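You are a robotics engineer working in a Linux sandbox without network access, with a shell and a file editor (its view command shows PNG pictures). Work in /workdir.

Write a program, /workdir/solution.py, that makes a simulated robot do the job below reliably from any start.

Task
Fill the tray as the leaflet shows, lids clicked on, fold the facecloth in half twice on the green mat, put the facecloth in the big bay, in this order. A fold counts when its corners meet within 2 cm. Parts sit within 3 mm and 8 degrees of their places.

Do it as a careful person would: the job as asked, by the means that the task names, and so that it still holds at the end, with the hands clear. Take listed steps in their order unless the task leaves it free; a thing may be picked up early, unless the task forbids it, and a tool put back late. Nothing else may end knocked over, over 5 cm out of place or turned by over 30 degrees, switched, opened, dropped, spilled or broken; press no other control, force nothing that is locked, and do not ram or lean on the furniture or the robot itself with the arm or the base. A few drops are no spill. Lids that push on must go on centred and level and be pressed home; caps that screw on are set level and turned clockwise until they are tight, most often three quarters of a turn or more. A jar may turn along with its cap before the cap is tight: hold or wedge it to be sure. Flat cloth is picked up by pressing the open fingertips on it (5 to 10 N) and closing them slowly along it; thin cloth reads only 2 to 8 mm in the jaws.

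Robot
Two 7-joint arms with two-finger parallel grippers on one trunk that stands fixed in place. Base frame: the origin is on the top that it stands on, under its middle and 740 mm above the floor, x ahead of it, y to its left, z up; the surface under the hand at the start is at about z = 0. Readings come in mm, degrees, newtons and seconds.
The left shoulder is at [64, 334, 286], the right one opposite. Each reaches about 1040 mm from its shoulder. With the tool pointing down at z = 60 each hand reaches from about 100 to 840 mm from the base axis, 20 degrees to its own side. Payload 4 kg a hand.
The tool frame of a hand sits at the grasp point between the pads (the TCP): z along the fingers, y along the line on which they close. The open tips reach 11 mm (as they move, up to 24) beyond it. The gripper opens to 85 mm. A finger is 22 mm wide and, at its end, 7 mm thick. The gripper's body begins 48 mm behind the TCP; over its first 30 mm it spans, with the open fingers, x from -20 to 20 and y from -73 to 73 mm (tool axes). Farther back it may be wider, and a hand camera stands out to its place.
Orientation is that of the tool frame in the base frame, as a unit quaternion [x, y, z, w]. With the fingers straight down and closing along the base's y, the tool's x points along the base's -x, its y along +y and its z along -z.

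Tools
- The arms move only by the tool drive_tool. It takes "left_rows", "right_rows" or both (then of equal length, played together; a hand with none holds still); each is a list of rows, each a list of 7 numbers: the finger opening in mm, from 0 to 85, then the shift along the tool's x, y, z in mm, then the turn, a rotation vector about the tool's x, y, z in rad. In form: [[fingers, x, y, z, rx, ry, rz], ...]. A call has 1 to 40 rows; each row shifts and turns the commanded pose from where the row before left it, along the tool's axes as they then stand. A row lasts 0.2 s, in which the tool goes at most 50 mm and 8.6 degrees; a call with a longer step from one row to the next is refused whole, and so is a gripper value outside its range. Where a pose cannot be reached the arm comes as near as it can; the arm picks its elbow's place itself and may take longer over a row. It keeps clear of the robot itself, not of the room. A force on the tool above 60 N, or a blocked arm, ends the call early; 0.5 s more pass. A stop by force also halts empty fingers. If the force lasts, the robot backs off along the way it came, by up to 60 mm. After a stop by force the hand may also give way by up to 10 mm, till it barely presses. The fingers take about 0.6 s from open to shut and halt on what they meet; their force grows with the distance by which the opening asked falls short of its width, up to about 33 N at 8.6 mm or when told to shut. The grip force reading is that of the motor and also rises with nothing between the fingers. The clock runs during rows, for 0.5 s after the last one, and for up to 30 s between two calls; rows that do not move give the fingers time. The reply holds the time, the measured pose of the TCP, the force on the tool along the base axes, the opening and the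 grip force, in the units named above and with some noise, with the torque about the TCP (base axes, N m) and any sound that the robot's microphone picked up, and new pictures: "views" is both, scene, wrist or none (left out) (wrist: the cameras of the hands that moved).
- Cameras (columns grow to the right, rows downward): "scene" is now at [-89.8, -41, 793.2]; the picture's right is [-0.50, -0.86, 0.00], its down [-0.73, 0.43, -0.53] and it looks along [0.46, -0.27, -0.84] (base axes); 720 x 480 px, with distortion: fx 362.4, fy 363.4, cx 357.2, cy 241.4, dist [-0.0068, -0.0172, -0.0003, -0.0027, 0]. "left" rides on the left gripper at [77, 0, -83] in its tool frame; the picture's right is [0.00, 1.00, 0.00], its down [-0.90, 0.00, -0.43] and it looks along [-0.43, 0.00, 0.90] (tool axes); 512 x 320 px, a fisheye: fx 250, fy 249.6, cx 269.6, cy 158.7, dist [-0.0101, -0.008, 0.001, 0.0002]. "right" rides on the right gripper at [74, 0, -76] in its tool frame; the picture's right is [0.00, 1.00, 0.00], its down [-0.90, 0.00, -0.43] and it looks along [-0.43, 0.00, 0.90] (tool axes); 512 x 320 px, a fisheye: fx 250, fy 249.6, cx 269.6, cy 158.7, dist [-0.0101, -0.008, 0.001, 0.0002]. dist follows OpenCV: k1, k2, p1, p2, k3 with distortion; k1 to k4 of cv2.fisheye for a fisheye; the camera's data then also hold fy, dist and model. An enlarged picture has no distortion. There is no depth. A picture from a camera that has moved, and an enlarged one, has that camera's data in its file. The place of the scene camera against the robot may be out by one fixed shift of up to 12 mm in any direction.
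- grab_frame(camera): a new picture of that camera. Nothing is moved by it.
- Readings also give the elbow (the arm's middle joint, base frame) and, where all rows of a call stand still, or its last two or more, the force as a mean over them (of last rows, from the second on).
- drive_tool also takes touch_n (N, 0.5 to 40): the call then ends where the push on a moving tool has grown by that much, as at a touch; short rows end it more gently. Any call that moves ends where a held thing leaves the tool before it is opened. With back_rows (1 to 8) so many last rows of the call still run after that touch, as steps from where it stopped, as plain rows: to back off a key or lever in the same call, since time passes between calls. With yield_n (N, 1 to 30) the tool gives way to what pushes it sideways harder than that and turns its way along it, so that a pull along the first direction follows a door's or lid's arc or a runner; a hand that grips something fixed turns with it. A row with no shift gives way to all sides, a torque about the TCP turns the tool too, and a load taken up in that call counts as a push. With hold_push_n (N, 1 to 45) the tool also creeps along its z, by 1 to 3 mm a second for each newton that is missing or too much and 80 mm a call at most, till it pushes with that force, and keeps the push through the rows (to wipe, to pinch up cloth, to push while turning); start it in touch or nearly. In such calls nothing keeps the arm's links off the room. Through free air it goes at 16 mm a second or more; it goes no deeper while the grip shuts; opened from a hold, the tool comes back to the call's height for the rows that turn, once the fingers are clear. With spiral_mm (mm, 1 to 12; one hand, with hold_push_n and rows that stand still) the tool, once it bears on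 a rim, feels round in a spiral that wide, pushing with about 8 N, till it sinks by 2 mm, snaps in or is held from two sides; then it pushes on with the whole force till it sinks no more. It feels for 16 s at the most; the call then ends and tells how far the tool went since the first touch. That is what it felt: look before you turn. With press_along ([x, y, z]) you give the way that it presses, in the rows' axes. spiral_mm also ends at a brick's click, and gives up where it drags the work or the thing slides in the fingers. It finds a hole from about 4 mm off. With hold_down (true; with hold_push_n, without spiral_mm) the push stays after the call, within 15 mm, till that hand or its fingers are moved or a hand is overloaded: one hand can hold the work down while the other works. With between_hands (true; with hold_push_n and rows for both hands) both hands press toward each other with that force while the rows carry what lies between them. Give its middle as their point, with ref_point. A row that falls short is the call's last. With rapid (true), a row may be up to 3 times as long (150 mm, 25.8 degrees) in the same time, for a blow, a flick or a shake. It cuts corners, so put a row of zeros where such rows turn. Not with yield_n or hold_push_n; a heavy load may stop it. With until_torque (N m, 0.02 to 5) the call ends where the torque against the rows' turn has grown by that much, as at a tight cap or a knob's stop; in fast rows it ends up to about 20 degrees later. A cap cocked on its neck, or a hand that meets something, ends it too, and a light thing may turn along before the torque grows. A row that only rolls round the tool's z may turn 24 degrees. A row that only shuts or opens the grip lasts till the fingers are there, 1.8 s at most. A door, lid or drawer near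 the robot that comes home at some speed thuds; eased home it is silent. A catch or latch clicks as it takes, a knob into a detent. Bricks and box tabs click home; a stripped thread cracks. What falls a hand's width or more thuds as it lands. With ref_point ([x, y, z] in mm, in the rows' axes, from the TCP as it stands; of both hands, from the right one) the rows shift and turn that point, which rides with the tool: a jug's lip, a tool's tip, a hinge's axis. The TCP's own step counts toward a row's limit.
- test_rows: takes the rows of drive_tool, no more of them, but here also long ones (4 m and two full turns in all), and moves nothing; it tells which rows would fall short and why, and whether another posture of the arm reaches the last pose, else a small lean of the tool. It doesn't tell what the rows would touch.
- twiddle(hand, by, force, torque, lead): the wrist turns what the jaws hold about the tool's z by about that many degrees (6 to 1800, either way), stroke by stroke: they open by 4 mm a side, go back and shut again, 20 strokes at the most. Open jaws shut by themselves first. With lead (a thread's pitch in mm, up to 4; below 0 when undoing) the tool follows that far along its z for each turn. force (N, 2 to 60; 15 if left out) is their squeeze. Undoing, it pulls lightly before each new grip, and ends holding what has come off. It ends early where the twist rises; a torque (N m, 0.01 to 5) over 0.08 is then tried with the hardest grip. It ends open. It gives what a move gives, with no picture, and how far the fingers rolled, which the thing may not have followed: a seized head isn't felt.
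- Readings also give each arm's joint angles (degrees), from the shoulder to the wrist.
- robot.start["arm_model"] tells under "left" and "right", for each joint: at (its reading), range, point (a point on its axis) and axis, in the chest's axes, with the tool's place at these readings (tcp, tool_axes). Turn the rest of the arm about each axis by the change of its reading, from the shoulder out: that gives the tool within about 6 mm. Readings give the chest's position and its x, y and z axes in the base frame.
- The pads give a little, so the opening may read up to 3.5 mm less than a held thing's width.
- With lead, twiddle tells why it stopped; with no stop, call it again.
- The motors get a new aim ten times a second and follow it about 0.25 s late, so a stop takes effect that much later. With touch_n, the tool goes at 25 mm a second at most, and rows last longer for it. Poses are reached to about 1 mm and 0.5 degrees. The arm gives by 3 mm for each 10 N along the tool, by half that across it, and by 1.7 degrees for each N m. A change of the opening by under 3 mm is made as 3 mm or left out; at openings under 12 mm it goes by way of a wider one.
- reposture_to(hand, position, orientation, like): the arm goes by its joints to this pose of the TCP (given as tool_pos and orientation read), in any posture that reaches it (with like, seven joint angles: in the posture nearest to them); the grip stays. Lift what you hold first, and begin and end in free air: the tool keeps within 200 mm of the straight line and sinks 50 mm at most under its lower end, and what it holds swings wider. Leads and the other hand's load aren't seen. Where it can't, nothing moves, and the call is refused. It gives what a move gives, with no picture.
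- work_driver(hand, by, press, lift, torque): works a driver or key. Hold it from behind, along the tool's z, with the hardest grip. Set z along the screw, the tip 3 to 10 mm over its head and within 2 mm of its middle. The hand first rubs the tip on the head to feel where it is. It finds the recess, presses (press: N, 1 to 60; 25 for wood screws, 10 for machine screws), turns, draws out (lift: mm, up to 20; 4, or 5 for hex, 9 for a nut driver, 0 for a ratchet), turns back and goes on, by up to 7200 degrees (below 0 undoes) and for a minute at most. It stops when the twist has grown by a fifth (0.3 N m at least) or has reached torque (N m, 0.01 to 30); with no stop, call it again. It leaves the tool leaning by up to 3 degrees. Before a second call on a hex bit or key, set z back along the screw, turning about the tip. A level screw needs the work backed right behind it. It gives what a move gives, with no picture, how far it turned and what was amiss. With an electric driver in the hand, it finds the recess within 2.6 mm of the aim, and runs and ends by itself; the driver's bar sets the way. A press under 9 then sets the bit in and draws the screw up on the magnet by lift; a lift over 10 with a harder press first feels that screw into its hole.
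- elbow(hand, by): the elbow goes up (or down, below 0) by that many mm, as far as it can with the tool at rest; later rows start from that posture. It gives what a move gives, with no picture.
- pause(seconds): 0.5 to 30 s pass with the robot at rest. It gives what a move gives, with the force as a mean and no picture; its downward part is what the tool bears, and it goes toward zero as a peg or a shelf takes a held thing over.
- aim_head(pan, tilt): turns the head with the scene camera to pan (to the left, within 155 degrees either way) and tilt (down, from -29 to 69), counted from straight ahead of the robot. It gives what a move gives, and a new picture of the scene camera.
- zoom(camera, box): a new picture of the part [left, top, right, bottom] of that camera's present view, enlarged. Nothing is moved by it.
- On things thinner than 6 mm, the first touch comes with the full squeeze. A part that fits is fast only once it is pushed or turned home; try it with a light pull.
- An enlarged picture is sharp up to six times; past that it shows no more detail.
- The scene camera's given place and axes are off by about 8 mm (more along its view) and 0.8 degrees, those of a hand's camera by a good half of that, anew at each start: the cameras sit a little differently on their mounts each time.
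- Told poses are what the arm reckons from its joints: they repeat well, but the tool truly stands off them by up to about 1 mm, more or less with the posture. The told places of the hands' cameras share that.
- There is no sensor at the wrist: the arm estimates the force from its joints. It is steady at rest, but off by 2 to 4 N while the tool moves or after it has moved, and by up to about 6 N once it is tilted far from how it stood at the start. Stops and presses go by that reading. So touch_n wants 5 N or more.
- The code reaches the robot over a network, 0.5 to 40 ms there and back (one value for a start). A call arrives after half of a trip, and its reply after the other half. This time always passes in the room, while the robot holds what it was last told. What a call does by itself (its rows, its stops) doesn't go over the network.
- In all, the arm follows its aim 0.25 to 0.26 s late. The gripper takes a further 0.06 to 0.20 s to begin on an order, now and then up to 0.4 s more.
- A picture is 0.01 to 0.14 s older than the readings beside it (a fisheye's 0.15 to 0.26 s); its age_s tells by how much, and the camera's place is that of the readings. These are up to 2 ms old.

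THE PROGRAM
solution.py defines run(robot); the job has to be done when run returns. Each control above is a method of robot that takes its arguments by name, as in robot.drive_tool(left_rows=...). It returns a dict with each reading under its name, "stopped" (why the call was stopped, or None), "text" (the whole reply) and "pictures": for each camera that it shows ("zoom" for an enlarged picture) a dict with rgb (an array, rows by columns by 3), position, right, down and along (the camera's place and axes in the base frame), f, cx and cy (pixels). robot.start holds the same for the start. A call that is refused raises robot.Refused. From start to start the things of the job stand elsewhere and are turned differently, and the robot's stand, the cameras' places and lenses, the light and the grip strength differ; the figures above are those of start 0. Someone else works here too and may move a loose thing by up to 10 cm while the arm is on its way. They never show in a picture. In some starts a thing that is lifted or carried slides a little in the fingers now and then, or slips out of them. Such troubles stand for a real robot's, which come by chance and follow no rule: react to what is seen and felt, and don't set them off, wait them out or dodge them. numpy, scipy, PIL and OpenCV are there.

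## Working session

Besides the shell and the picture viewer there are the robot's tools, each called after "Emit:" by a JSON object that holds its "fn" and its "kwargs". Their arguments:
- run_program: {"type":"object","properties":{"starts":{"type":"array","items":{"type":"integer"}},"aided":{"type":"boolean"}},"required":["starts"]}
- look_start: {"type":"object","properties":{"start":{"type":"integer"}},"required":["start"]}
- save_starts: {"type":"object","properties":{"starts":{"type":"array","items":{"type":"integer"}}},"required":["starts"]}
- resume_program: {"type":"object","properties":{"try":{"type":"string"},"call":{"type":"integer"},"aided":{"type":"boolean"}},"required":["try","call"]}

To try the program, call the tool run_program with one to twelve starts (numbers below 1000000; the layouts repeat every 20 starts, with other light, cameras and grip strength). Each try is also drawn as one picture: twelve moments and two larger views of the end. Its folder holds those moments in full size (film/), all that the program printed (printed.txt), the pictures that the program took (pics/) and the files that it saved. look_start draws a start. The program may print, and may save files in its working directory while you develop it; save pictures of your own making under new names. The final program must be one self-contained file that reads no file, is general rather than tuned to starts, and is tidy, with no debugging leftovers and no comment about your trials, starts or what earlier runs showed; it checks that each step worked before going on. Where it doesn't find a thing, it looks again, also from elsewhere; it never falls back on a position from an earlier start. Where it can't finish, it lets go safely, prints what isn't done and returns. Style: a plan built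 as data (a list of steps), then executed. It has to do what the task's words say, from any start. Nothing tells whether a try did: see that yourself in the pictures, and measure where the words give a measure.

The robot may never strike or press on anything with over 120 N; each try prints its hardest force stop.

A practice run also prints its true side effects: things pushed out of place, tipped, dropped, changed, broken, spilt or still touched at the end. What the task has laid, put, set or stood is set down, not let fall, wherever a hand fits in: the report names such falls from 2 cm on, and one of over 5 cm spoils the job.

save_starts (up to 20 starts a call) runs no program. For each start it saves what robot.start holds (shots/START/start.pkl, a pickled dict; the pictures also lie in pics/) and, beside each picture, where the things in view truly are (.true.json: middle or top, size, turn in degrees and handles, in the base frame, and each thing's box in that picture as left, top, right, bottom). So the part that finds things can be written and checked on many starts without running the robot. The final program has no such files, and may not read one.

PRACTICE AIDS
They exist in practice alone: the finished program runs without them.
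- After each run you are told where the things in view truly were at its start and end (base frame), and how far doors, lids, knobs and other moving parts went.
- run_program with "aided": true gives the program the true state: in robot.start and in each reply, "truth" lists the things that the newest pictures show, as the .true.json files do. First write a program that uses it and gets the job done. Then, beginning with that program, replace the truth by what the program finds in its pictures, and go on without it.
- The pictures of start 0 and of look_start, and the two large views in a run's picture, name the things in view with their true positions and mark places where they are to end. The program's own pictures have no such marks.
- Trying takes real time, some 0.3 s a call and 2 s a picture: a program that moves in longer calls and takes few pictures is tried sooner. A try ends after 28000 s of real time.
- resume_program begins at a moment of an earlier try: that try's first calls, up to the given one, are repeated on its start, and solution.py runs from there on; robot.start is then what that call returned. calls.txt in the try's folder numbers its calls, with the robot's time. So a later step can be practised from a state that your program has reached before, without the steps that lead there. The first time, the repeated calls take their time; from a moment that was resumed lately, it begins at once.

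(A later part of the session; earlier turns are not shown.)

```bash
cd /workdir && cat src/f_parts.py dev/common.py dev/e6.py dev/e14.py
```

```text
# ---------------------------------------------------------------- putting parts in their places

@dataclass(frozen=True)
class Seat:
    """Where a part belongs on another thing, how far it slides in, and whether it clicks home."""
    part: Thing
    base: Thing
    place: Pose
    depth: float
    clicks: bool = False
    fall: float = 0.0

    def goals(self, bench):
        return self.part.alike(bench.poses[self.base] @ self.place)


class Stopover(Seat):
    """A place in the big bay where a part is set down, turned any way, to be gripped anew."""

    def __init__(self, part):
        super().__init__(part, TRAY, BIG_BAY, depth=12, fall=4)

    def goals(self, bench):
        return [bench.poses[TRAY] @ self.place @ standing(0, 0, 0, yaw) for yaw in range(0, 360, 30)]


def opened(grip, spare):
    return min(85.0, max(13.0, grip.width + 2 * spare))


def strain(bench, hand, tool, opening, part, room):
    """How awkward a pose of the hand is; infinite where it is out of reach or hits something."""
    if hand.slack(tool.raised(15)) < 5:
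        return np.inf
    gap = room
    for height in (0, 25, 50):
        gap = bench.hand_gap(hand, tool.raised(height), opening, [part], gap)
        if gap < -0.5:
            return np.inf
    return 40 * (1 - gap / room) ** 2 + 20 * max(0.6 - gap, 0) + max(abs(hand.roll(tool)) - 60, 0) * 0.05


def release_height(bench, hand, tool, opening, seat):
    """How far above its place the part must be let go for the fingers to have room."""
    return next((h for h in np.arange(0, seat.fall, 0.5)
                 if bench.hand_gap(hand, tool.raised(h), opening, [seat.part], 2) > 1.3), seat.fall)


def plan_putting(bench, hand, seat, grip, held):
    """The strain and the hand's pose for seating a part that it holds in this way."""
    tools = [goal @ held.inverse for goal in seat.goals(bench)]
    tools = [tool.raised(release_height(bench, hand, tool, opened(grip, 2.5), seat)) for tool in tools]
    return min(((strain(bench, hand, tool, opened(grip, 2.5), seat.part, 6), tool) for tool in tools),
               key=lambda option: option[0])


def plan_taking(bench, hand, part, grip, grasp, best=np.inf):
    """The strain, the hand's pose and its opening for taking a part; where it is tight, the hand may lean or rise."""
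    choice = None, None
    for pose in part.alike(bench.poses[part]):
        tips = pose @ grasp @ Pose((0, 0, tip_reach(grip.width) - 6))
        for lean in (0, 3, -3, 6, -6, 9, -9, 12, -12) if part.period else (0,):
            leaning = tips @ Pose(axes=turn([np.radians(lean), 0, 0])) @ tips.inverse @ pose @ grasp
            for spare, rise, cost in ((6, 0, 0), (2.5, 0, 14), (2, 3, 25)):
                tool, opening = leaning.raised(rise), opened(grip, spare + abs(lean) * 0.1)
                cost += 3 * abs(lean) + 0.03 * abs(hand.roll(tool) - hand.roll(hand.pose))
                if cost < best:
                    cost += strain(bench, hand, tool, opening, part, 10)
                if cost < best:
                    best, choice = cost, (tool, opening)
    return best, *choice


def plan_grasp(bench, hand, seat):
    """The strain, the grip, its pose on the part, and the hand's pose and opening that suit taking and seating best."""
    best, choice = np.inf, (None,) * 4
    for pitch in sorted(range(-36, 37, 4), key=abs):
        for (rank, grip), flipped in itertools.product(enumerate(seat.part.grips), {False, bool(seat.part.period)}):
            grasp, cost = grip.pose(pitch, flipped), abs(pitch) + 6 * rank
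            if cost < best:
                cost += plan_putting(bench, hand, seat, grip, grasp.inverse)[0]
            if cost < best:
                taking, tool, opening = plan_taking(bench, hand, seat.part, grip, grasp, best - cost)
                if tool:
                    best, choice = cost + taking, (grip, grasp, tool, opening)
    return best, *choice


def measure(bench, views, thing, reach, play=ON_TABLE, screens=()):
    """Refines a thing's noted pose in close views; tells whether it is still there."""
    pose, screens = bench.poses[thing], [*screens, *bench.others(thing)]
    starts = [pose @ standing(0, 0, 0, yaw) for yaw in ((0, -4, 4) if thing.period and reach > 3 else (0,))]
    poses = [refine(views, thing.shape, start, reach, play, screens, Pose(pose.at)) for start in starts]
    scores = [match(views[-1:], thing, found, screens=screens)[0] for found in poses]
    log('  measure', thing.name, max(scores), off(poses[np.argmax(scores)], pose), terr(bench.rig, thing, poses[np.argmax(scores)]))
    if max(scores) < SEEN:
        return False
    bench.note(thing, poses[np.argmax(scores)])
    return True


def close_look(hand, thing, pose, spare=12):
    return hand.look(pose @ thing.shape.middle, thing.shape.radius + spare)


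def both_look(rig, thing, pose, spare):
    return [close_look(hand, thing, pose, spare) for hand in (rig.left, rig.right)]


def pose_in_hand(bench, views, part, held):
    """Measures how the part sits in the fingers, starting from how it sat before."""
    tool, screens = views[-1].tool, bench.others()
    pads, expected = tool @ Pose((0, 0, tip_reach(views[-1].opening) - 6)), tool @ held
    slides = grid(16, 2)[:, [0, 2, 1]] @ pads.axes.T
    swung = [pads @ Pose(axes=turn([0, np.radians(a), 0])) @ pads.inverse @ expected for a in range(-30, 31, 3)]
    scores = np.array([match(views, part, pose, slides, 1.5, screens) for pose in swung])
    which, slide = np.unravel_index(scores.argmax(), scores.shape)
    poses = [refine(views, part.shape, pose, 2, (3, 1, 3, 2, 3, 2), screens, pads)
             for pose in (expected, swung[which].shifted(slides[slide]))]
    kept, slid = (match(views, part, pose, tolerance=0.5, screens=screens)[0] for pose in poses)
    log('  in hand', views[-1].opening, kept, slid, off(pads.inverse @ poses[int(slid > kept + 0.02)], pads.inverse @ expected), terr(bench.rig, part, poses[int(slid > kept + 0.02)]))
    return tool.inverse @ poses[int(slid > kept + 0.02)] if max(kept, slid) > 0.35 else held


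class Slipped(Exception):
    """What the hand held has left it."""


def check_hold(hand, grip):
    if hand.width < max(0.8, grip.width - 8.5):
        raise Slipped


def take(bench, hand, seat):
    """Grips the part; returns the grip and the part's pose in the hand, or None if that has to be tried anew."""
    part = seat.part
    in_holder = bench.carriers.get(part) is HOLDER
    mark = HOLDER if part is COMB and in_holder else part
    play = LOOSE if mark in bench.carriers else ON_TABLE
    top = (bench.poses[part] @ part.shape.corners)[:, 2].max()
    views = []
    for clearance, spare, reach in ((70, 38, 6), (32, 0, 1.5)):
        _, grip, grasp, tool, opening = plan_grasp(bench, hand, seat)
        if tool is None:
            raise StepFailed(f"the {part.name} cannot be gripped where it lies")
        hand.fingers = min(opening + spare, 85.0)
        bench.travel(hand, hand.drawn_in(tool.raised(top + clearance - tool.at[2])))
        if keep_track(bench, hand.look()):
            return None
        views.append(close_look(hand, mark, bench.poses[mark]))
        relative = bench.poses[part].inverse @ tool.at
        if not measure(bench, views, mark, reach, play):
            find_again(bench, HOLDER if in_holder else part)
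            return None
    tool = Pose(bench.poses[part] @ relative, tool.axes)
    above = hand.pose
    hand.move(tool, speed=SLOW, touch_n=8)
    if norm(hand.pose.at - tool.at) < 3:
        hand.settle_at(tool, 0.5)
        hand.set_fingers(max(0.0, grip.width - 12), rows=4, rest=2)
        if max(0.8, grip.width - 8.5) < hand.width < grip.width + 5:
            del bench.poses[part]
            bench.carriers.pop(part, None)
            return grip, grasp.inverse
        hand.set_fingers(opening)
    log('  MISSED', hand.pose.at - tool.at, hand.width)
    hand.move(above, speed=STEADY)
    return None


def track_tray(bench, screens=()):
    """Measures the tray, which is loose, with both cameras; tells whether it is about where it was."""
    rig, last = bench.rig, bench.poses[TRAY]
    views = [hand.look(last @ [0, -100, 20], 125) for hand in (rig.right, rig.left)]
    hidden_by = [*screens, *bench.others(TRAY)]
    turned = [last @ standing(0, -100) @ standing(0, 0, 0, yaw) @ standing(0, 100) for yaw in (0, -2, 2)]
    scores = np.array([match(views, TRAY, pose, grid(12, 1), 1.2, hidden_by) for pose in turned])
    which, slide = np.unravel_index(scores.argmax(), scores.shape)
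    bench.note(TRAY, turned[which].shifted(grid(12, 1)[slide]))
    found = measure(bench, views, TRAY, 1.5, screens=screens)
    log('  tray', scores.max(), off(bench.poses[TRAY], last))
    if found and norm(bench.poses[TRAY].at - last.at) < 4:
        return True
    if not bench.spot([rig.left.look(last.at, 300), rig.right.look()], TRAY, last.at, 130):
        raise StepFailed("the tray was not found again")
    return False


def slide_in(hand, seat, tool, fall, feel_round):
    """Lowers the part into its seat by feel; tells whether it went all the way."""
    def short():
        return hand.pose.at[2] - tool.at[2] - fall > (6 if seat.clicks else 2)

    clicks = hand.rig.clicks
    hand.settle_at(tool.raised(seat.depth + 5), 0.3)
    for force in (7, 9, 12):
        reply = hand.move(tool.raised(fall or -0.4 * force), speed=SLOW, touch_n=force)
        log('  down', bool(reply["stopped"]), fall, hand.pose.at - tool.at, hand.force, hand.rig.clicks - clicks)
        if not short():
            break
    if short() and feel_round:
        hand.press_down(10, 3, spiral_mm=2)
        log('  SPIRAL', hand.pose.at - tool.at, hand.force)
    for force in (14, 27):
        if seat.clicks and hand.rig.clicks == clicks and not short():
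            hand.move(tool.raised(-0.4 * force), speed=SLOW, touch_n=force)
            log('  press', hand.pose.at - tool.at, hand.force, hand.rig.clicks - clicks)
    return not short()


def put(bench, hand, seat, grip, held):
    """Carries the held part to its seat, or to a stopover if the seat does not suit, and lets it go there."""
    part = seat.part
    for attempt in range(7):
        check_hold(hand, grip)
        cost, tool = plan_putting(bench, hand, seat, grip, held)
        if attempt == 4 or not np.isfinite(cost):
            seat = Stopover(part)
            cost, tool = plan_putting(bench, hand, seat, grip, held)
        bench.travel(hand, tool.raised(seat.depth + 12), (part, held), CARRYING)
        check_hold(hand, grip)
        views = both_look(bench.rig, part, hand.pose.raised(-10) @ held, 25)
        held = pose_in_hand(bench, views, part, held)
        load = [(part.shape, hand.pose @ held)]
        if not track_tray(bench, load) or (
                seat.base is not TRAY and not measure(bench, views[::-1], seat.base, 1.5, IN_SEAT, load)):
            continue
        aimed = min((goal @ held.inverse for goal in seat.goals(bench)), key=tool.angle_to)
        if aimed.angle_to(tool) > 12 or not np.isfinite(plan_putting(bench, hand, seat, grip, held)[0]):
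            continue
        if slide_in(hand, seat, aimed, release_height(bench, hand, aimed, opened(grip, 2.5), seat), attempt > 1):
            bench.poses[part], bench.carriers[part] = aimed @ held, TRAY
            hand.set_fingers(opened(grip, 2.5), rows=2)
            hand.shift(UP * (part.shape.size[2] - grip.tips[2] + 15), speed=STEADY)
            return
        hand.move(aimed.raised(seat.depth + 12), speed=SLOW)
    raise StepFailed(f"the {part.name} could not be set down")


def is_seated(bench, hand, seat):
    """Looks whether the part sits in its place."""
    part = seat.part
    if norm(bench.poses[part].at - seat.goals(bench)[0].at) > 20:
        return False
    hand.shift(UP * 45, fingers=60, rest=2)
    if not measure(bench, both_look(bench.rig, part, bench.poses[part], 15), part, 2.5, LOOSE):
        return False
    pose = bench.poses[part]
    goal = min(seat.goals(bench), key=pose.angle_to)
    log('  seated', off(pose, goal))
    return norm(pose @ part.shape.middle - goal @ part.shape.middle) < 2.4 and (
        pose.angle_to(goal) if part.period else pose.tilt) < 6


def put_in_place(bench, seat):
    hand, part = bench.rig.right, seat.part
    for _ in range(4):
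        log(part.name, NCALL[0], bench.rig.readings['t'])
        direct = plan_grasp(bench, hand, seat)[0]
        via = Stopover(part)
        target = via if direct > 50 and plan_grasp(bench, hand, via)[0] + 45 < direct else seat
        log('  plan', direct, target is via)
        taken = take(bench, hand, target)
        if taken:
            try:
                put(bench, hand, target, *taken)
            except Slipped:
                log('  looks', hand.look().n, bench.rig.left.look(hand.pose.at, 200).n)
                log('  SLIPPED', hand.pose.at, truth(bench.rig, part.name))
                bench.poses[part] = standing(*hand.pose.at[:2])
                hand.shift(UP * 60, fingers=85)
                find_again(bench, part)
                continue
            if is_seated(bench, hand, seat):
                return
    raise StepFailed(f"the {part.name} does not sit in its place")


SEATS = [
    Seat(CASE, TRAY, standing(-48, -120, 8), 7),
    Seat(SOAP, CASE, standing(0, 0, 4), 15, fall=9),
    Seat(LID, CASE, standing(0, 0, 10), 17, clicks=True),
    Seat(COMB, TRAY, standing(-44, -57, 8), 12),
    Seat(BRUSH, TRAY, standing(72, -66, 8), 26),
    Seat(BRUSH_CAP, BRUSH, standing(0, 0, 60), 59, clicks=True),
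    Seat(TUBE, TRAY, standing(72, -132, 8), 14),
    Seat(BALM, TRAY, standing(30, -100, 8), 12),
    Seat(BALM_CAP, BALM, standing(0, 0, 34), 18, clicks=True),
]

# ---- dev only
import re,pickle,time,traceback
np.set_printoptions(precision=1,suppress=True,linewidth=200)
def log(*a):
    with open('log.txt','a') as f: print(re.sub(r'(?<=\S) +',' ',' '.join(str(round(x,2) if isinstance(x,float) else x) for x in a)).replace('[ ','[').replace(' ]',']'),file=f)
def uv(u,v,z=0): return np.array([(u+v)*.70711,(v-u)*.70711,z])
def touv(p): p=np.asarray(p,float); return np.stack([(p[...,0]-p[...,1])*.70711,(p[...,0]+p[...,1])*.70711,p[...,2]],-1)
NCALL=[0]; CAP=[1e9]; T0=time.time()
_call=Rig.call
def _dcall(self,name,**a):
    NCALL[0]+=1
    if time.time()-T0>CAP[0]: raise TimeoutError
    r=_call(self,name,**a)
    if r['stopped'] and 'as much as was asked' not in r['stopped']: log('  STOP',NCALL[0],r['stopped'])
    for k in r:
        if k not in ('stopped','text','t','truth','pictures','chest position','chest axes','head pan, tilt') and not k.startswith(('left_','right_')) and 'joints allow' not in k and 'so far' not in k and 'stopped in' not in k and 'as much as was asked' not in str(r[k]) and name not in ('test_rows','zoom','grab_frame'): log('  #',NCALL[0],k,':',r[k])
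    return r
Rig.call=_dcall
_look=Hand.look
def _dlook(self,*a,**k):
    v=_look(self,*a,**k); v.n=NCALL[0]
    with open('views.pkl','ab') as f:
        pickle.dump(dict(n=v.n,side=self.side,f=v.f,middle=v.middle,told_eye=v.told_eye,told_axes=v.told_axes,mount=v.mount.copy(),table_tint=v.table_tint.copy(),tool=(v.tool.at,v.tool.axes),opening=v.opening,other=[(h.pose.at,h.pose.axes,h.width,h.camera.at) for h in (self.rig.left,self.rig.right) if h is not self][0],truth=self.rig.readings.get('truth'),args=a,tag=TAG[0]),f)
    return v
Hand.look=_dlook
TAG=['']
def truth(rig,n):
    for t in rig.readings.get('truth') or []:
        if t['name']==n: return t
def tcloth(rig,tag=''):
    t=truth(rig,'facecloth')
    if t: log('  cloth',tag,NCALL[0],rig.readings['t'],touv(t['own_corners']).round().astype(int).tolist(),t['lies_open'],t['top_z'],'w',rig.left.width,rig.right.width)
    return t and np.array(t['own_corners'])
import os
START=int(os.getcwd().split('start')[-1].split('_')[0]) if 'start' in os.getcwd() else -1
def off(a,b): return 'd%s r%s'%(a.at-b.at,np.degrees(Rotation.from_matrix(a.axes@b.axes.T).as_rotvec()))
def terr(rig,thing,pose):
    t=truth(rig,thing.name)
    if not t: return 'TRUE ?'
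    return 'TRUE%s yaw %.0f tilt %s/%.0f'%(pose@thing.shape.middle-(t.get('centre') or t['top']),wrap(pose.yaw-t['yaw'],thing.period or 1e-3),t.get('tilt'),pose.tilt)
def save(bench,tag):
    r=bench.rig
    with open('state.pkl','ab') as f: pickle.dump(dict(tag=tag,n=NCALL[0],carriers={a.name:b.name for a,b in bench.carriers.items()},t=r.readings['t'],poses={k.name:(p.at,p.axes) for k,p in bench.poses.items()},hands=[(h.mount,h.table_tint,h.fingers) for h in (r.left,r.right)]),f)
def cloth_truth(bench):
    t=truth(bench.rig,'facecloth')
    if not t: return 'n%d'%NCALL[0]
    c=bench.poses[MAT].inverse@np.array(t['own_corners']); D=np.linalg.norm(c-np.roll(c,-1,0),axis=1)
    g=' '.join('%s%d:%.0f'%(h.side[0],np.argmin(d),d.min()) for h in (bench.rig.left,bench.rig.right) if h.fingers==0 for d in [np.linalg.norm(c-fingertips(bench,h),axis=1)])
    return 'n%d T%s D%s open %s top %s %s'%(NCALL[0],str(c.round().astype(int).tolist()).replace(' ',''),D.round().astype(int),t['lies_open'],t['top_z'],g)
def show_spread(bench,s):
    return 'area %.2f '%(s.area/9e4)+' '.join('(%.0f,%.0f|%.1f)'%(*t.at[:2],t.squareness) for t in s.tips)+' '+cloth_truth(bench)

def begin(robot):
    """A bench for a fresh or a resumed try."""
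    import base64,zlib,types
    if robot.start['t']<0.5:
        first=dict(robot.start); first['pictures']={k:{a:b for a,b in p.items() if a!='rgb'} for k,p in first['pictures'].items()}
        pickle.dump(first,open('first.pkl','wb')); return Bench(Rig(robot))
    first,states=pickle.loads(zlib.decompress(base64.b64decode(SAVED)))[START]
    pickle.dump(first,open('first.pkl','wb'))
    for p in first['pictures'].values(): p['rgb']=np.random.randint(0,255,(320,512,3)).astype(np.uint8)
    rig=Rig(types.SimpleNamespace(start=first)); rig.robot=robot; rig.readings.update(robot.start); bench=Bench(rig)
    states=[s for s in states if s['t']<=robot.start['t']+.01]; st=states[-1]
    with open('state.pkl','ab') as f:
        for s in states: pickle.dump(s,f)
    ALL={t.name:t for t in globals().values() if isinstance(t,Thing)}
    bench.poses.update({ALL[k]:Pose(*v) for k,v in st['poses'].items()}); bench.carriers={ALL[a]:ALL[b] for a,b in st.get('carriers',{}).items()}
    for h,(m,t,f) in zip((rig.left,rig.right),st['hands']): h.mount[:]=m; h.table_tint[:]=t; h.fingers=0.0 if h.width<10 else min(h.width,85.0)
    log('RESUMED',st['tag'],st['t'],robot.start['t'],os.getcwd())
    return bench
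def true_scene(bench):
    bench.poses[MAT]=standing(173,-251,0,-45); bench.poses[TRAY]=standing(400,-484,0,-45)

def peek(bench,point,radius,name=''):
    """scene zoom round a point of the mat's frame"""
    rig=bench.rig; c=pickle.load(open('first.pkl','rb'))['pictures']['scene']
    L=(bench.poses[MAT]@point-c['position'])@camera_axes(c); m=L[:2]/L[2]*c['f']+[c['cx'],c['cy']]; h=max(c['f']*radius/L[2],20)
    m=np.clip(m,[1.5*h,h],[720-1.5*h,480-h])
    im=rig.call('zoom',camera='scene',box=[int(v) for v in (m[0]-1.5*h,m[1]-h,m[0]+1.5*h,m[1]+h)])['pictures']['zoom']['rgb']
    with open('views.pkl','ab') as f: pickle.dump(dict(side='scene'),f)
    cv2.imwrite('p%03d%s.png'%(NCALL[0],name),np.asarray(im,np.uint8)[:,:,::-1])
def snap(bench,hand,point,radius,name=''):
    v=hand.look(bench.poses[MAT]@point,radius); cv2.imwrite('p%03d%s.png'%(NCALL[0],name),v.rgb[:,:,::-1]); return v
def true_gap(bench):
    t=truth(bench.rig,'facecloth')
    if not t: return 'n%d'%NCALL[0]
    c=np.array(t['own_corners'])[:,:2]; return 'true %s n%d'%(np.sort([norm(a-b) for a,b in itertools.combinations(c,2)]).round().astype(int),NCALL[0])
def run(robot):
    bench=Bench(Rig(robot)); h=bench.rig.right; bad=[]
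    try:
        for f in (find_tray,find_leaflet,find_parts,post_watcher):
            TAG[0]=f.__name__; f(bench); log(f.__name__,bench.rig.readings['t'],time.time()-T0)
        save(bench,'found')
        for s in SEATS:
            TAG[0]=s.part.name
            if s.base in bad: continue
            try: put_in_place(bench,s)
            except StepFailed as e: log('FAILED',e); bad.append(s.part)
            save(bench,s.part.name)
    except Exception: log(traceback.format_exc())
    log('END',bench.rig.readings['t'],time.time()-T0)
CAP[0]=2700
def run(robot):
    bench=begin(robot)
    def do(f,*a):
        TAG[0]=f.__name__; r=f(bench,*a); log(f.__name__,NCALL[0],bench.rig.readings['t'],time.time()-T0); save(bench,f.__name__); return r
    try:
        for f in (find_tray,find_leaflet,post_watcher): do(f)
        h=bench.rig.right; p=bench.poses[TRAY]@[30,0,264]; bench.travel(h,h.leaned(p,h.outward(p)))
        for h in (bench.rig.right,bench.rig.left):
            a=h.reading('joint angles'); e=h.reading('elbow'); r=bench.rig.call('elbow',hand=h.side,by=100); log('elbow',a,e,h.reading('joint angles'),h.reading('elbow'),r['t'])
        do(find_mat); do(first_fold); do(second_fold); do(stow_cloth)
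    except Exception: log(traceback.format_exc()[-400:])
    log('END',bench.rig.readings['t'],time.time()-T0)
```

```bash
cd /workdir && sed -n 1,330p src/g_cloth.py
```

```text
# ---------------------------------------------------------------- seeing the cloth

PINK = (0.26, -0.04)
CLOTH_SIDE = 300.0


def largest_outline(mask):
    outlines = cv2.findContours(mask, cv2.RETR_EXTERNAL, cv2.CHAIN_APPROX_NONE)[0]
    return max(outlines, key=cv2.contourArea, default=np.zeros((1, 1, 2), np.int32))[:, 0]


def box_round(points):
    """The smallest rectangle round these points: its pose, turned by 45 degrees at most, and its size."""
    (x, y), size, angle = cv2.minAreaRect(np.float32(points[:, :2]))
    return standing(x, y, 0, wrap(angle, 90)), np.array(size if abs(wrap(angle, 180)) < 45 else size[::-1])


@dataclass
class Tip:
    """A point that sticks out of the outline, the way inward, its likeness to a corner and its place on the outline."""
    at: np.ndarray
    inward: np.ndarray
    squareness: float
    mark: float


class Spread:
    """The cloth's outline as seen from above, in the mat's frame, on a map with a cell for each millimetre."""
    HALF = 450

    def __init__(self, bench, views, level=3.0):
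        cells = np.stack(np.meshgrid(*[np.arange(-self.HALF, self.HALF)] * 2), -1)
        ground = bench.poses[MAT] @ np.insert(cells.astype(float), 2, level, -1)
        on_mat = np.all(np.abs(cells) < MAT.shape.size[:2] / 2 - 6, -1)
        pink, pale, shown = np.zeros((3, *on_mat.shape))
        for view in views:
            clear = open_pixels(view).copy()
            for shape, pose in (*view.other_hand, *((t.shape, bench.poses[t]) for t in (MAST, ARM_FOOT, LEAFLET))):
                clear &= ~silhouette(view, shape, pose, 2)
            red, yellow, light = np.moveaxis(tint_map(view), 2, 0)
            layers = np.dstack([(red > PINK[0]) & (yellow < PINK[1] + 0.15 * red), (red > -0.1) & (light > -0.5), clear])
            seen = sample((layers & clear[..., None]).astype(np.float32), view.project(ground))
            pink, pale, shown = pink + seen[..., 0], pale + seen[..., 1], shown + seen[..., 2]
        pink = cv2.morphologyEx(np.uint8(pink > 0.55 * shown), cv2.MORPH_OPEN, disc(1))
        striped = (pale > 0.55 * shown) & on_mat & (cv2.dilate(pink, disc(14)) > 0)
        bridged = (cv2.morphologyEx(pink, cv2.MORPH_CLOSE, disc(16)) > 0) & ~on_mat
        mask = cv2.morphologyEx(np.uint8((pink > 0) | striped | bridged), cv2.MORPH_CLOSE, disc(3))
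        outline = largest_outline(mask)
        self.area = cv2.contourArea(outline)
        self.outline = np.insert(outline.astype(float) - self.HALF, 2, 0, -1)
        self.sure = cv2.erode(np.uint8(shown > 0.9), disc(5))[outline[:, 1], outline[:, 0]] > 0
        smooth = ndimage.gaussian_filter1d(self.outline, 3, axis=0, mode="wrap")
        self.marks = np.linalg.norm(smooth - np.roll(smooth, 1, 0), axis=1).cumsum()

    def run_from(self, index, way, first=8, last=45):
        """The straight line through a stretch of the outline: a point, its direction and the stretch's waviness."""
        points = self.outline[(index + way * np.arange(first, last)) % len(self.outline)]
        _, sizes, directions = np.linalg.svd(points - points.mean(0), full_matrices=False)
        return points.mean(0), directions[0] * np.sign(directions[0] @ (points[-1] - points[0])), sizes[1] / 6

    def tips(self):
        before, after = (unit(np.roll(self.outline, k, 0) - self.outline) for k in (22, -22))
        sharp = (1 + np.sum(before * after, 1)) * (np.cross(before, after)[:, 2] > 0) * self.sure
        sharp = ndimage.gaussian_filter1d(sharp, 2, mode="wrap")
        found = []
        for index in np.flatnonzero((sharp == ndimage.maximum_filter1d(sharp, 35, mode="wrap")) & (sharp > 0.15)):
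            (p, one, wavy), (q, two, other_wavy) = (self.run_from(index, way) for way in (-1, 1))
            angle, at = np.degrees(np.arccos(np.clip(one @ two, -1, 1))), self.outline[index]
            crossing = p + one * np.linalg.lstsq(np.column_stack([one, -two]), q - p, rcond=None)[0][0]
            flaws = [(angle - 88) / 20, max(wavy, other_wavy) / 2, norm(crossing - at) / 7]
            found.append(Tip(crossing if flaws[2] < 1 else at, unit(before[index] + after[index]),
                             float(np.exp(-0.5 * np.sum(np.square(flaws)))), self.marks[index]))
        return found

    def hem(self, side=1):
        """The two corners, left first, of a whole edge that lies bare on the far (1) or near (-1) side; or None."""
        best, pair = 0.2, None
        for first, second in itertools.permutations(self.tips, 2):
            span, length = second.at - first.at, (second.mark - first.mark) % self.marks[-1]
            square = min(first.inward @ toward(heading(span) - 45), second.inward @ toward(heading(span) - 135))
            if (abs(length - CLOTH_SIDE) < 40 and norm(span) > 0.85 * length and abs(heading(span * side)) < 55
                    and square > 0.82 and min(first.squareness, second.squareness) > best):
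                best, pair = min(first.squareness, second.squareness), (first, second)[::side]
        return pair

    def trailing(self, way):
        """The tips, first those that lie farthest this way."""
        return sorted(self.tips, key=lambda tip: -tip.at @ toward(way) - 25 * tip.squareness)

    def beside(self, tip, distance):
        """The two points of the outline at this distance from a tip, the near one first."""
        points = []
        for mark in np.array([tip.mark - distance, tip.mark + distance]) % self.marks[-1]:
            index = np.searchsorted(self.marks, mark)
            points.append(Tip(self.outline[index], toward(heading(self.run_from(index, 1, -20, 20)[1]) - 90), 0, mark))
        return sorted(points, key=lambda point: point.at[1])

    def tip_near(self, point):
        return min(self.tips, key=lambda tip: norm(tip.at - point) - 40 * tip.squareness, default=None)

    def extent(self, corner, way, beside):
        """Where the cloth begins and ends along a way from a corner, a little to one side of that line."""
        along, aside = np.array([way, beside]) @ (self.outline - corner).T
        ends = [along[(np.abs(aside - 28) < 10) & half] for half in (along < 75, along > 75)]
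        return [float(np.median(end)) if len(end) else np.nan for end in ends]

    def box(self):
        return box_round(self.outline)


def find_mat(bench):
    """Finds the mat as the largest green patch that has a mat's measures."""
    hand, tray = bench.rig.left, bench.poses[TRAY]
    for point in ([-330, 70, 390], [-300, 20, 450], [-400, 120, 450], [-280, 160, 450]):
        view = bench.look_from(hand, tray @ point, tray.yaw + 90)
        outline = largest_outline(cv2.morphologyEx(np.uint8(paint_map(view, "mat") > 0.3), cv2.MORPH_CLOSE, disc(2)))
        pose, size = box_round(tray.inverse @ view.on_level(outline, 0))
        log('mat', size, terr(bench.rig, MAT, tray @ pose))
        if np.abs(size - MAT.shape.size[:2]).max() < 25:
            bench.poses[MAT] = tray @ pose
            return
    raise StepFailed("the green mat was not found")


def watch_cloth(bench, hand, level=3.0):
    """Looks down on the mat."""
    mat = bench.poses[MAT]
    hand.fingers = 85.0
    point = [-20 if hand is bench.rig.left else 80, 75, 390]
    spread = Spread(bench, [bench.look_from(hand, mat @ point, mat.yaw + 90)], level)
    log('  see', show_spread(bench, spread))
    return spread


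def edge_inset(bench, view, corner, way, beside):
    """How far from the outline's corner, along a way, the innermost layer's edge shows as a dark line."""
    depths, lengths, slopes = np.arange(-3, 85, 0.5), np.arange(-20.0, 20), np.linspace(-0.4, 0.4, 17)
    offsets = depths[:, None, None] + slopes[:, None] * lengths
    points = bench.poses[MAT] @ (corner + offsets[..., None] * way + (lengths[:, None] + 42) * beside)
    red = sample(np.log(view.rgb[..., 0].astype(np.float32) + 8), view.project(points))
    red = ndimage.gaussian_filter1d(red.reshape(len(depths), len(slopes), 2, -1).mean(-1), 1, axis=0)
    darkness = (np.minimum(red[:-12], red[12:]) - red[6:-6]).min(-1)
    best = darkness.max(1)
    lines = np.flatnonzero((best > 0.03) & (best == ndimage.maximum_filter1d(best, 13)))
    log('   lines', [(int(depths[k + 6]), round(float(best[k]), 2)) for k in lines])
    return max((depths[k + 6] - 20 * slopes[darkness[k].argmax()] for k in lines), default=0.0)


@dataclass
class OpenCorner:
    """Where the lowest layer's corner lies under a fold, the ways from it to the fold's spine and along the hem,
    and how far it is from the spine."""
    at: np.ndarray
    to_spine: np.ndarray
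    along_hem: np.ndarray
    depth: float = None


def corner_gap(bench, hand, corner, level):
    """Measures how far the layers' corners lie apart. Once its depth is known, the corner is found from the spine."""
    mat, ways = bench.poses[MAT], np.array([corner.to_spine, corner.along_hem])
    hand.fingers = 85.0
    bench.travel(hand, hand.leaned(mat @ (corner.at - ways.sum(0) * 70 + [0, -80, 300]), mat.yaw + 90))
    view = hand.look(mat @ (corner.at + ways.sum(0) * 65), 125)
    spread = Spread(bench, [view], level)
    (hem, spine), (side, other_side) = spread.extent(corner.at, *ways), spread.extent(corner.at, *ways[::-1])
    outer = corner.at + [hem, side] @ ways
    if not np.isfinite([*outer, spine]).all():
        return np.inf
    corner.depth = corner.depth or spine
    overhang = spine - hem - corner.depth
    insets = [edge_inset(bench, view, at_height(outer, level + 3), *order) for order in (ways, ways[::-1])]
    corner.at = outer + corner.to_spine * overhang
    log('  gap', hand.side, 'hem %.0f side %.0f length %.0f width %.0f depth %.0f over %.0f' % (hem, side, spine - hem, other_side - side, corner.depth, overhang), np.array(insets), cloth_truth(bench))
    return float(np.hypot(max(abs(overhang), insets[0]), insets[1]))


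# ---------------------------------------------------------------- handling the cloth

PINCH = 48.0
ONE_LAYER = 7.0
TO_TIPS = Pose((0, 0, 24))


def fingertips(bench, hand):
    return bench.poses[MAT].inverse @ (hand.pose @ TO_TIPS.at)


def facing_of(bench, hand):
    return wrap(split_axes(hand.pose.axes)[0] - bench.poses[MAT].yaw)


def arm_room(bench, hand, pose):
    """Above 0 where the arm reaches the pose and the hand is well clear of the right arm's foot."""
    room = hand.slack(pose) - 6
    for shape in (hand.wrist, gripper_shape(40)):
        if room > 0:
            room = min(room, gap_between(shape, pose, ARM_FOOT.shape, bench.poses[ARM_FOOT], 31) - 30)
    return room


def holding_pose(bench, hand, point, facing):
    """The most upright pose with the fingertips at this point of the mat's frame."""
    mat = bench.poses[MAT]
    ways = hand.outward(mat @ point) + 180, bench.rig.right.outward(mat @ point)
    poses = [Pose(mat @ point, hand_axes(mat.yaw + facing, lean, way)) @ TO_TIPS.inverse
             for lean in range(0, 53, 4) for way in ways]
    room = functools.partial(arm_room, bench, hand)
    return next((pose for pose in poses if room(pose) > 0), None) or max(poses, key=room)


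def pinching_pose(bench, hand, point, way, opening, slant=0):
    """The handiest pose with one fingertip at a point of the mat's frame and the other this way from it; or None."""
    mat = bench.poses[MAT]
    options = []
    for flip, lean in itertools.product((-90, 90), range(-32, 33, 4)):
        facing = mat.yaw + way + flip
        axes = turn(toward(mat.yaw + way - 90) * np.radians(slant)) @ hand_axes(facing, lean, facing)
        pose = Pose(mat @ (point + toward(way) * opening / 2), axes) @ TO_TIPS.inverse
        options.append((abs(lean) + 0.1 * abs(wrap(way + flip - 20)), pose))
    for _, pose in sorted(options, key=lambda option: option[0]):
        ends = [pose, pose.raised(60), pose.shifted(toward(mat.yaw + way) * opening / 2)]
        if all(arm_room(bench, hand, end) > 0 and hand.gap_to_other(end) > 22 for end in ends) and all(
                bench.hand_gap(hand, pose.raised(12), width, [MAT], 6) > 5 for width in (opening, opening / 2, 0)):
            return pose
    return None


def pinch(bench, hand, point, ways, opening=PINCH, slant=0):
    """Presses the open fingertips on the cloth and draws the one at `point` to the other; None if out of reach."""
    for way in ways:
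        pose = pinching_pose(bench, hand, point, way, opening, slant)
        if pose:
            break
    else:
        return None
    hand.fingers = opening
    hand.move(*plan_route(bench, hand, pose.raised(60), None), pose.raised(16))
    if norm(hand.pose.at - pose.raised(16).at) > 8:
        back_away(bench, hand)
        return None
    hand.move(pose.raised(-6), speed=SLOW, touch_n=6)
    log('  touch', fingertips(bench, hand)[2], hand.force[2])
    rows = round(opening / 4)
    step = toward(bench.poses[MAT].yaw + way) @ pose.axes * (opening - 4) / 2 / rows
    closing = [[width, *step, 0, 0, 0] for width in np.linspace(opening, 0, rows + 1)[1:]]
    hand.fingers = 0.0
    bench.rig.drive({hand: [[opening] + [0] * 6] * 2 + closing + [[0] * 7] * 2},
                    hold_push_n=7, press_along=(-UP @ pose.axes).tolist())
    log('  pinch', hand.side, point[:2], 'way %.0f face %.0f lean %.0f' % (way, facing_of(bench, hand), 180 - pose.tilt), 'z %.1f' % fingertips(bench, hand)[2], 'w', hand.width, cloth_truth(bench))
    if not holds_cloth(hand):
        let_go(hand)
    return holds_cloth(hand)


def holds_cloth(hand):
    return hand.fingers == 0 and hand.width > 1.2


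def let_go(*hands):
    """Opens the fingers only a little while they are low, so that they drag nothing."""
    rig = hands[0].rig
    rig.drive({hand: [[width] + [0] * 6 for width in (16, 24, 24)] for hand in hands})
    for height, opening in ((20, 24.0), (50, 60.0)):
        for hand in hands:
            hand.fingers = opening
        rig.move({hand: [hand.pose.raised(height)] for hand in hands}, CARRYING)


def back_away(bench, hand):
    """Draws a hand that the robot has halted near the other arm away from it."""
    hand.shift(toward(hand.other.outward(hand.pose.at)) * 50 + UP * 40, speed=STEADY)


def park(bench, hand):
    point = (355, 0, 240) if hand is bench.rig.right else (-250, 275, 260)
    if norm(fingertips(bench, hand) - point) > 20:
        bench.travel(hand, holding_pose(bench, hand, point, 30), rest=0)


def lead(bench, ways, facings, speed=STEADY, **options):
    """Leads the fingertips of hands that hold the cloth through points of the mat's frame."""
    paths = {hand: [holding_pose(bench, hand, *stop) for stop in zip(way, np.broadcast_to(facing, len(way)))]
             for (hand, way), facing in zip(ways.items(), facings)}
    bench.rig.move(paths, speed, **options)
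    log('  led', *[(h.width, int(norm(h.pose.at - paths[h][-1].at))) for h in ways], cloth_truth(bench))
    halted = "touch_n" not in options and any(norm(hand.pose.at - paths[hand][-1].at) > 45 for hand in ways)
    if halted or not all(holds_cloth(hand) for hand in ways):
        raise Slipped


def side_by_side(rig, span, way, frame=standing(20, 0)):
    """The points for both hands to follow a way of (y, z) points across the mat, this far apart."""
    return {hand: frame @ [(side * span / 2, y, z) for y, z in way] for hand, side in ((rig.left, -1), (rig.right, 1))}


def hand_line(bench):
    return fingertips(bench, bench.rig.right) - fingertips(bench, bench.rig.left)


def far_limit(bench):
    """How far across the mat the cloth may lie without touching the leaflet."""
    foot = bench.poses[MAT].inverse @ bench.poses[LEAFLET] @ LEAFLET.shape.cloud
    return float(foot[np.abs(foot[:, 0]) < 190, 1].min(initial=210)) - 5


def draw_out(bench, hand):
    """Lifts the cloth with one hand and lays it out so that its lowest corner trails; returns the way that it points."""
    if hand is bench.rig.left:
        facing, lift, way = 20, [(60, 90, 400), (225, 70, 425)], [(140, 85, 310), (-235, 215, 40)]
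    else:
        facing, lift, way = -10, [(20, 100, 410), (-110, 150, 410)], [(110, 30, 235), (190, -10, 90)]
    lead(bench, {hand: [at_height(fingertips(bench, hand), 180), *lift]}, [facing], FAST)
    lead(bench, {hand: way}, [facing], 180)
    return heading(np.subtract(*way))


def hang_between(bench, span, across, height, right_facing=0):
    """Lifts the cloth with both hands, swinging them round each other, till it hangs free at this place across the mat.
    The hands twist its corners as little as they can; returns how they face."""
    rig, line = bench.rig, hand_line(bench)
    hands, shares = (rig.left, rig.right), np.array([0.15, 0.45, 0.75, 1, 1])
    middle, gap = fingertips(bench, rig.left) + line / 2, rig.left.gap_to_other(rig.left.pose)
    middles = middle + ([20, across, 0] - middle) * shares[:, None] ** 2
    middles[:, 2] = 140, 240, 300, max(height, 300), height
    halves = np.array([toward(heading(line) * (1 - share)) * span / 2 for share in shares])
    ways, now = dict(zip(hands, (middles - halves, middles + halves))), [facing_of(bench, hand) for hand in hands]
```

```bash
cd /workdir && sed -n 330,600p src/g_cloth.py
```

```text
    ways, now = dict(zip(hands, (middles - halves, middles + halves))), [facing_of(bench, hand) for hand in hands]
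    wished = np.array([wrap(now[0] - heading(line)), right_facing])
    now = [facing - 360 * round((facing - bench.poses[MAT].inverse.yaw - hand.outward(hand.pose.at)) / 360)
           for hand, facing in zip(hands, now)]

    def turns(ends):
        return [start + (end - start) * shares for start, end in zip(now, ends)]

    def is_clear(ends):
        poses = (map(functools.partial(holding_pose, bench, hand), ways[hand], facings)
                 for hand, facings in zip(hands, turns(ends)))
        return all(rig.left.gap_to_other(*pair) > min(gap - 6, 18) for pair in zip(*poses))

    options = sorted(itertools.product(range(-90, 91, 30), range(-60, 61, 30)), key=lambda ends: norm(wrap(ends - wished)))
    facings = next(filter(is_clear, options), (90, 0))
    lead(bench, ways, turns(facings), 170)
    return facings


def lay_out(bench, height, right_facing):
    """Draws the cloth taut between both hands and lays it toward the robot, so that its lowest corners trail."""
    rig, far = bench.rig, far_limit(bench)
    facings = hang_between(bench, float(np.clip(norm(hand_line(bench)) - 4, 175, 320)), far, height, right_facing)
    lead(bench, side_by_side(rig, 335, [(far, height)]), facings, SLOW, touch_n=5)
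    log('  lay', facings[0], norm(hand_line(bench)), facings, rig.left.force, rig.right.force)
    span = max(norm(hand_line(bench)) - 16, 175)
    lead(bench, side_by_side(rig, span, [(far - 15, height - 8), (0, height - 140), (-15, 85)]), facings, 180)


def pinch_tip(bench, hand, tips):
    """Pinches the first of these tips that the hand reaches; tells whether it then holds the cloth."""
    for tip in tips:
        side = np.copysign(1, wrap(heading(fingertips(bench, hand.other) - tip.at) - heading(tip.inward)))
        caught = pinch(bench, hand, tip.at + tip.inward * 17, heading(tip.inward) - side * np.array([42, -42, 20, -20, 0]))
        if caught is not None:
            return caught
    return False


def take_corner(bench, spread):
    """Gets one of the cloth's own corners into the right hand: one that lies bare, or else the one that trails when
    the left hand draws the cloth out."""
    left, right, way = bench.rig.left, bench.rig.right, 150
    bare = [tip for tip in spread.trailing(60) if tip.squareness > 0.75]
    if bare and spread.area > 0.3 * CLOTH_SIDE ** 2:
        park(bench, left)
        if pinch_tip(bench, right, bare):
            if right.width < ONE_LAYER:
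                return
            let_go(right)
        spread = None
    for _ in range(7):
        park(bench, right)
        tips, spread = (spread or watch_cloth(bench, left)).trailing(way), None
        if not pinch_tip(bench, left, tips):
            way += 80
            continue
        way = draw_out(bench, left)
        caught = any(pinch_tip(bench, right, watch_cloth(bench, right).trailing(way)[:1]) for _ in range(2))
        let_go(left)
        park(bench, left)
        if caught:
            return
    raise StepFailed("no corner of the facecloth could be caught")


def open_cloth(bench, spread):
    """The right hand keeps a corner. The left takes an edge, and then the corner that trails: a neighbour of the first."""
    left, right = bench.rig.left, bench.rig.right
    take_corner(bench, spread)
    way, by_edge = draw_out(bench, right), True
    for _ in range(4):
        spread = watch_cloth(bench, left)
        tips = spread.trailing(way)
        if tips and pinch_tip(bench, left, spread.beside(tips[0], 100) if by_edge else tips[:2]):
            lay_out(bench, *((240, -60) if by_edge else (290, 60)))
            if not by_edge:
                break
            let_go(left)
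            way, by_edge = 70, False
    let_go(*filter(holds_cloth, (left, right)))


def put_cloth_down(bench):
    """After a slip or a halt: lowers what the hands still hold toward the middle of the mat and lets it go."""
    hands = [hand for hand in (bench.rig.left, bench.rig.right) if holds_cloth(hand)]
    for hand in {bench.rig.left, bench.rig.right}.difference(hands):
        hand.fingers = 60.0
        park(bench, hand)
    if hands:
        shift = [20, 60, 70] - np.mean([fingertips(bench, hand) for hand in hands], 0)
        with contextlib.suppress(Slipped):
            lead(bench, {hand: [fingertips(bench, hand) + shift] for hand in hands},
                 [facing_of(bench, hand) for hand in hands])
        let_go(*hands)


def take_hem(bench, corners, inset, opening, slant):
    """Pinches a hem at both corners; tells whether both hands hold it."""
    for hand, corner, other in zip((bench.rig.left, bench.rig.right), corners, corners[::-1]):
        side = np.copysign(1, wrap(heading(corner.inward) - heading(other.at - corner.at)))
        way = heading(corner.inward) + side * 45
        point = corner.at + toward(way) * inset + toward(way - side * 90) * 16
        if not pinch(bench, hand, point, [way, way - side * 20], opening, slant):
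            if holds_cloth(hand.other):
                let_go(hand.other)
            return False
    return True


def lay_away(bench):
    """Lays a held hem down on the far side, so that the other one lies bare on the near side."""
    rig, span, far = bench.rig, norm(hand_line(bench)) + 2, far_limit(bench) - 25
    facings = hang_between(bench, span, -10, 264)
    if span < 255:
        lead(bench, side_by_side(rig, 275, [(-10, 264)]), facings, SLOW, touch_n=5)
        span = max(span, norm(hand_line(bench)) - 10)
    lead(bench, side_by_side(rig, span, [(far, 257 - 0.7 * far), (far, 80)]), facings, 180)
    let_go(rig.left, rig.right)


def see_corner(bench, hand, expected, inward):
    """Looks past a hand that holds the cloth for a corner that lies on the mat; returns its place or None."""
    tip = Spread(bench, [hand.look(bench.poses[MAT] @ (expected + inward * 50), 120)]).tip_near(expected)
    log('  corner', hand.side, tip and tip.at[:2], cloth_truth(bench))
    return tip.at if tip and norm(tip.at - expected) < 50 else None


def see_hem(bench, hem):
    """Both hands' cameras find the hem that lies about here; returns its frame or None."""
    ends = [see_corner(bench, hand, hem @ [side * CLOTH_SIDE / 2, 0, 0], toward(hem.yaw - 90 - side * 30))
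            for hand, side in ((bench.rig.left, -1), (bench.rig.right, 1))]
    if any(end is None for end in ends) or abs(norm(ends[1] - ends[0]) - CLOTH_SIDE) > 12:
        return None
    return standing(*np.mean(ends, 0), heading(ends[1] - ends[0]))


def fold_hem_over(bench):
    """Lays half of the cloth down and brings the held corners onto the other two; returns those, or None."""
    rig, hands = bench.rig, (bench.rig.left, bench.rig.right)
    span, far = norm(hand_line(bench)) + 2, min(far_limit(bench), 170)
    facings = hang_between(bench, span, far, 277)
    lead(bench, side_by_side(rig, span, [(-15, 130)]), facings, 180, rest=1)
    hem = max(hand.width for hand in hands) < ONE_LAYER and see_hem(bench, standing(20, far - 10))
    if not hem:
        lead(bench, side_by_side(rig, span, [(-15, 80)]), facings)
        let_go(*hands)
        return None
    for way in ([(-130, 102), (-85, 66), (-58, 34)], [(-43, 22)], [(-40, 18)]):
        lead(bench, side_by_side(rig, span, way, hem @ standing(-5, 0)), [hem.yaw] * 2, CARRYING, rest=1)
        hem = see_hem(bench, hem) or hem
    let_go(*hands)
    return [OpenCorner(hem @ [side * CLOTH_SIDE / 2, 0, 0], -hem.axes[:, 1], -side * hem.axes[:, 0]) for side in (-1, 1)]


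def smooth_strip(bench, corners):
    """Lifts the once folded cloth by its spine and lays it down again, which takes out humps and flaps."""
    rig = bench.rig
    spine = standing(*np.mean([c.at + c.to_spine * c.depth for c in corners], 0), heading(corners[0].along_hem))
    if all(pinch(bench, hand, spine @ [x, -6, 0], [spine.yaw + 90], 40, 8) for hand, x in ((rig.left, -118), (rig.right, 118))):
        span, end = norm(hand_line(bench)), standing(20, 20)
        facings = [facing_of(bench, hand) - spine.yaw for hand in (rig.left, rig.right)]
        for way, frame in (([(37, 50), (97, 115)], spine), ([(75, 85), (25, 14)], end)):
            lead(bench, side_by_side(rig, span, way, frame), facings, CARRYING)
        for corner, side in zip(corners, (-1, 1)):
            corner.at = end @ [side * CLOTH_SIDE / 2, corner.depth, 0]
            corner.to_spine, corner.along_hem = toward(-90), -side * toward(0)
    if holds_cloth(rig.left):
        let_go(*filter(holds_cloth, (rig.left, rig.right)))


def corners_meet(bench, corners, level, smooth, limits):
    """Whether the corners meet within the first limit or, after smoothing the cloth, within the second."""
    def gap():
        return max(corner_gap(bench, *pair, level) for pair in zip((bench.rig.left, bench.rig.right), corners))

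    first = gap()
    log('GAP', level, first, true_gap(bench))
    if first <= limits[0] or not np.isfinite(first):
        return first <= limits[0]
    smooth(bench, corners)
    second = gap()
    log('SMOOTHED', level, second, true_gap(bench))
    return second <= limits[1]


def first_fold(bench):
    """Works the cloth open till a hem lies bare on the far side, then on the near side, and folds that one over."""
    bare = 0
    for _ in range(16):
        park(bench, bench.rig.right)
        spread = watch_cloth(bench, bench.rig.left)
        hem = bare and spread.hem(bare)
        log('stage', bare if hem else 0, save(bench, 'stage'), *[h.reading('joint angles').round() for h in (bench.rig.left, bench.rig.right)])
        try:
            if not hem or not take_hem(bench, hem, *((14, 44, 0) if bare > 0 else (-3, 46, 2))):
                open_cloth(bench, watch_cloth(bench, bench.rig.left) if hem else spread)
                bare = 1
            elif bare > 0:
                lay_away(bench)
                bare = -1
            else:
                bench.open_corners = fold_hem_over(bench)
                if bench.open_corners and corners_meet(bench, bench.open_corners, 6, smooth_strip, (13, 17)):
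                    return
                bare = 0 if bench.open_corners else 1
        except Slipped:
            put_cloth_down(bench)
            bare = 0
    raise StepFailed("the first fold did not come right")


def take_spine(bench, corner, floor=0.0):
    """Pinches the twice folded cloth at the middle of its spine; returns that place, with x pointing out of the cloth."""
    spine = standing(*(corner.at + corner.to_spine * corner.depth + corner.along_hem * 76)[:2], floor,
                     heading(corner.to_spine))
    park(bench, bench.rig.left)
    if not pinch(bench, bench.rig.right, spine @ [8, 0, 0], [spine.yaw + 180], 46, 12):
        raise Slipped
    return spine


def smooth_square(bench, corners):
    """Lifts the twice folded cloth by its spine and lays it down again, which lets flaps fall open."""
    right, spine = bench.rig.right, take_spine(bench, corners[0])
    for way in ([(-35, 0, 40), (-55, 0, 80)], [(-5, 0, 50), (45, 0, 14)]):
        lead(bench, {right: spine @ way}, [facing_of(bench, right)], CARRYING)
    let_go(right)
    park(bench, right)
    corners[0].at = corners[0].at + corners[0].to_spine * 68


def second_fold(bench):
    """The right hand takes the right end of the strip and lays it on the left one."""
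    right, (start, end) = bench.rig.right, (corner.at for corner in bench.open_corners)
    hem = standing(*start, heading(end - start))
    length = norm(end - start)
    park(bench, bench.rig.left)
    if not pinch(bench, right, hem @ [length + 2, -60, 0], [hem.yaw + 180], 52, 5):
        raise Slipped
    facing = facing_of(bench, right)
    for way in ([(length - 66, 50), (length - 110, 94), (150, 106), (98, 77)], [(58, 34)]):
        lead(bench, {right: hem @ [(x, -60, z) for x, z in way]}, [facing], CARRYING, rest=1)
        start = see_corner(bench, right, hem.at, toward(hem.yaw - 20))
        hem = hem if start is None else standing(*start, hem.yaw)
    log('  hold', Spread(bench, [snap(bench, right, hem @ [70, -30, 20], 110)], 8).extent(hem.at, hem.axes[:, 0], -hem.axes[:, 1]))
    let_go(right)
    park(bench, right)
    bench.open_corners = [OpenCorner(hem.at, hem.axes[:, 0], -hem.axes[:, 1])]
    if not corners_meet(bench, bench.open_corners, 12, smooth_square, (20, 26)):
        raise StepFailed("the corners of the second fold do not meet")


def stow_cloth(bench):
    """Draws the folded cloth by its spine over the tray's wall into the big bay."""
    right, corner = bench.rig.right, bench.open_corners[0]
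    spine, bay = take_spine(bench, corner), bench.poses[MAT].inverse @ bench.poses[TRAY] @ BIG_BAY
    way = [spine @ (-15, 0, 35), *(bay @ [(-150, 0, 45), (-60, 0, 45), (40, 0, 42), (58, 0, 16)])]
    lead(bench, {right: way}, [90], CARRYING)
    let_go(right)
    corner.at, corner.to_spine, corner.along_hem = bay @ (-68, 75, -8), bay.axes[:, 0], -bay.axes[:, 1]
    gap = corner_gap(bench, right, corner, 20)
    log('STOWED', gap, true_gap(bench), bay.inverse @ corner.at)
```

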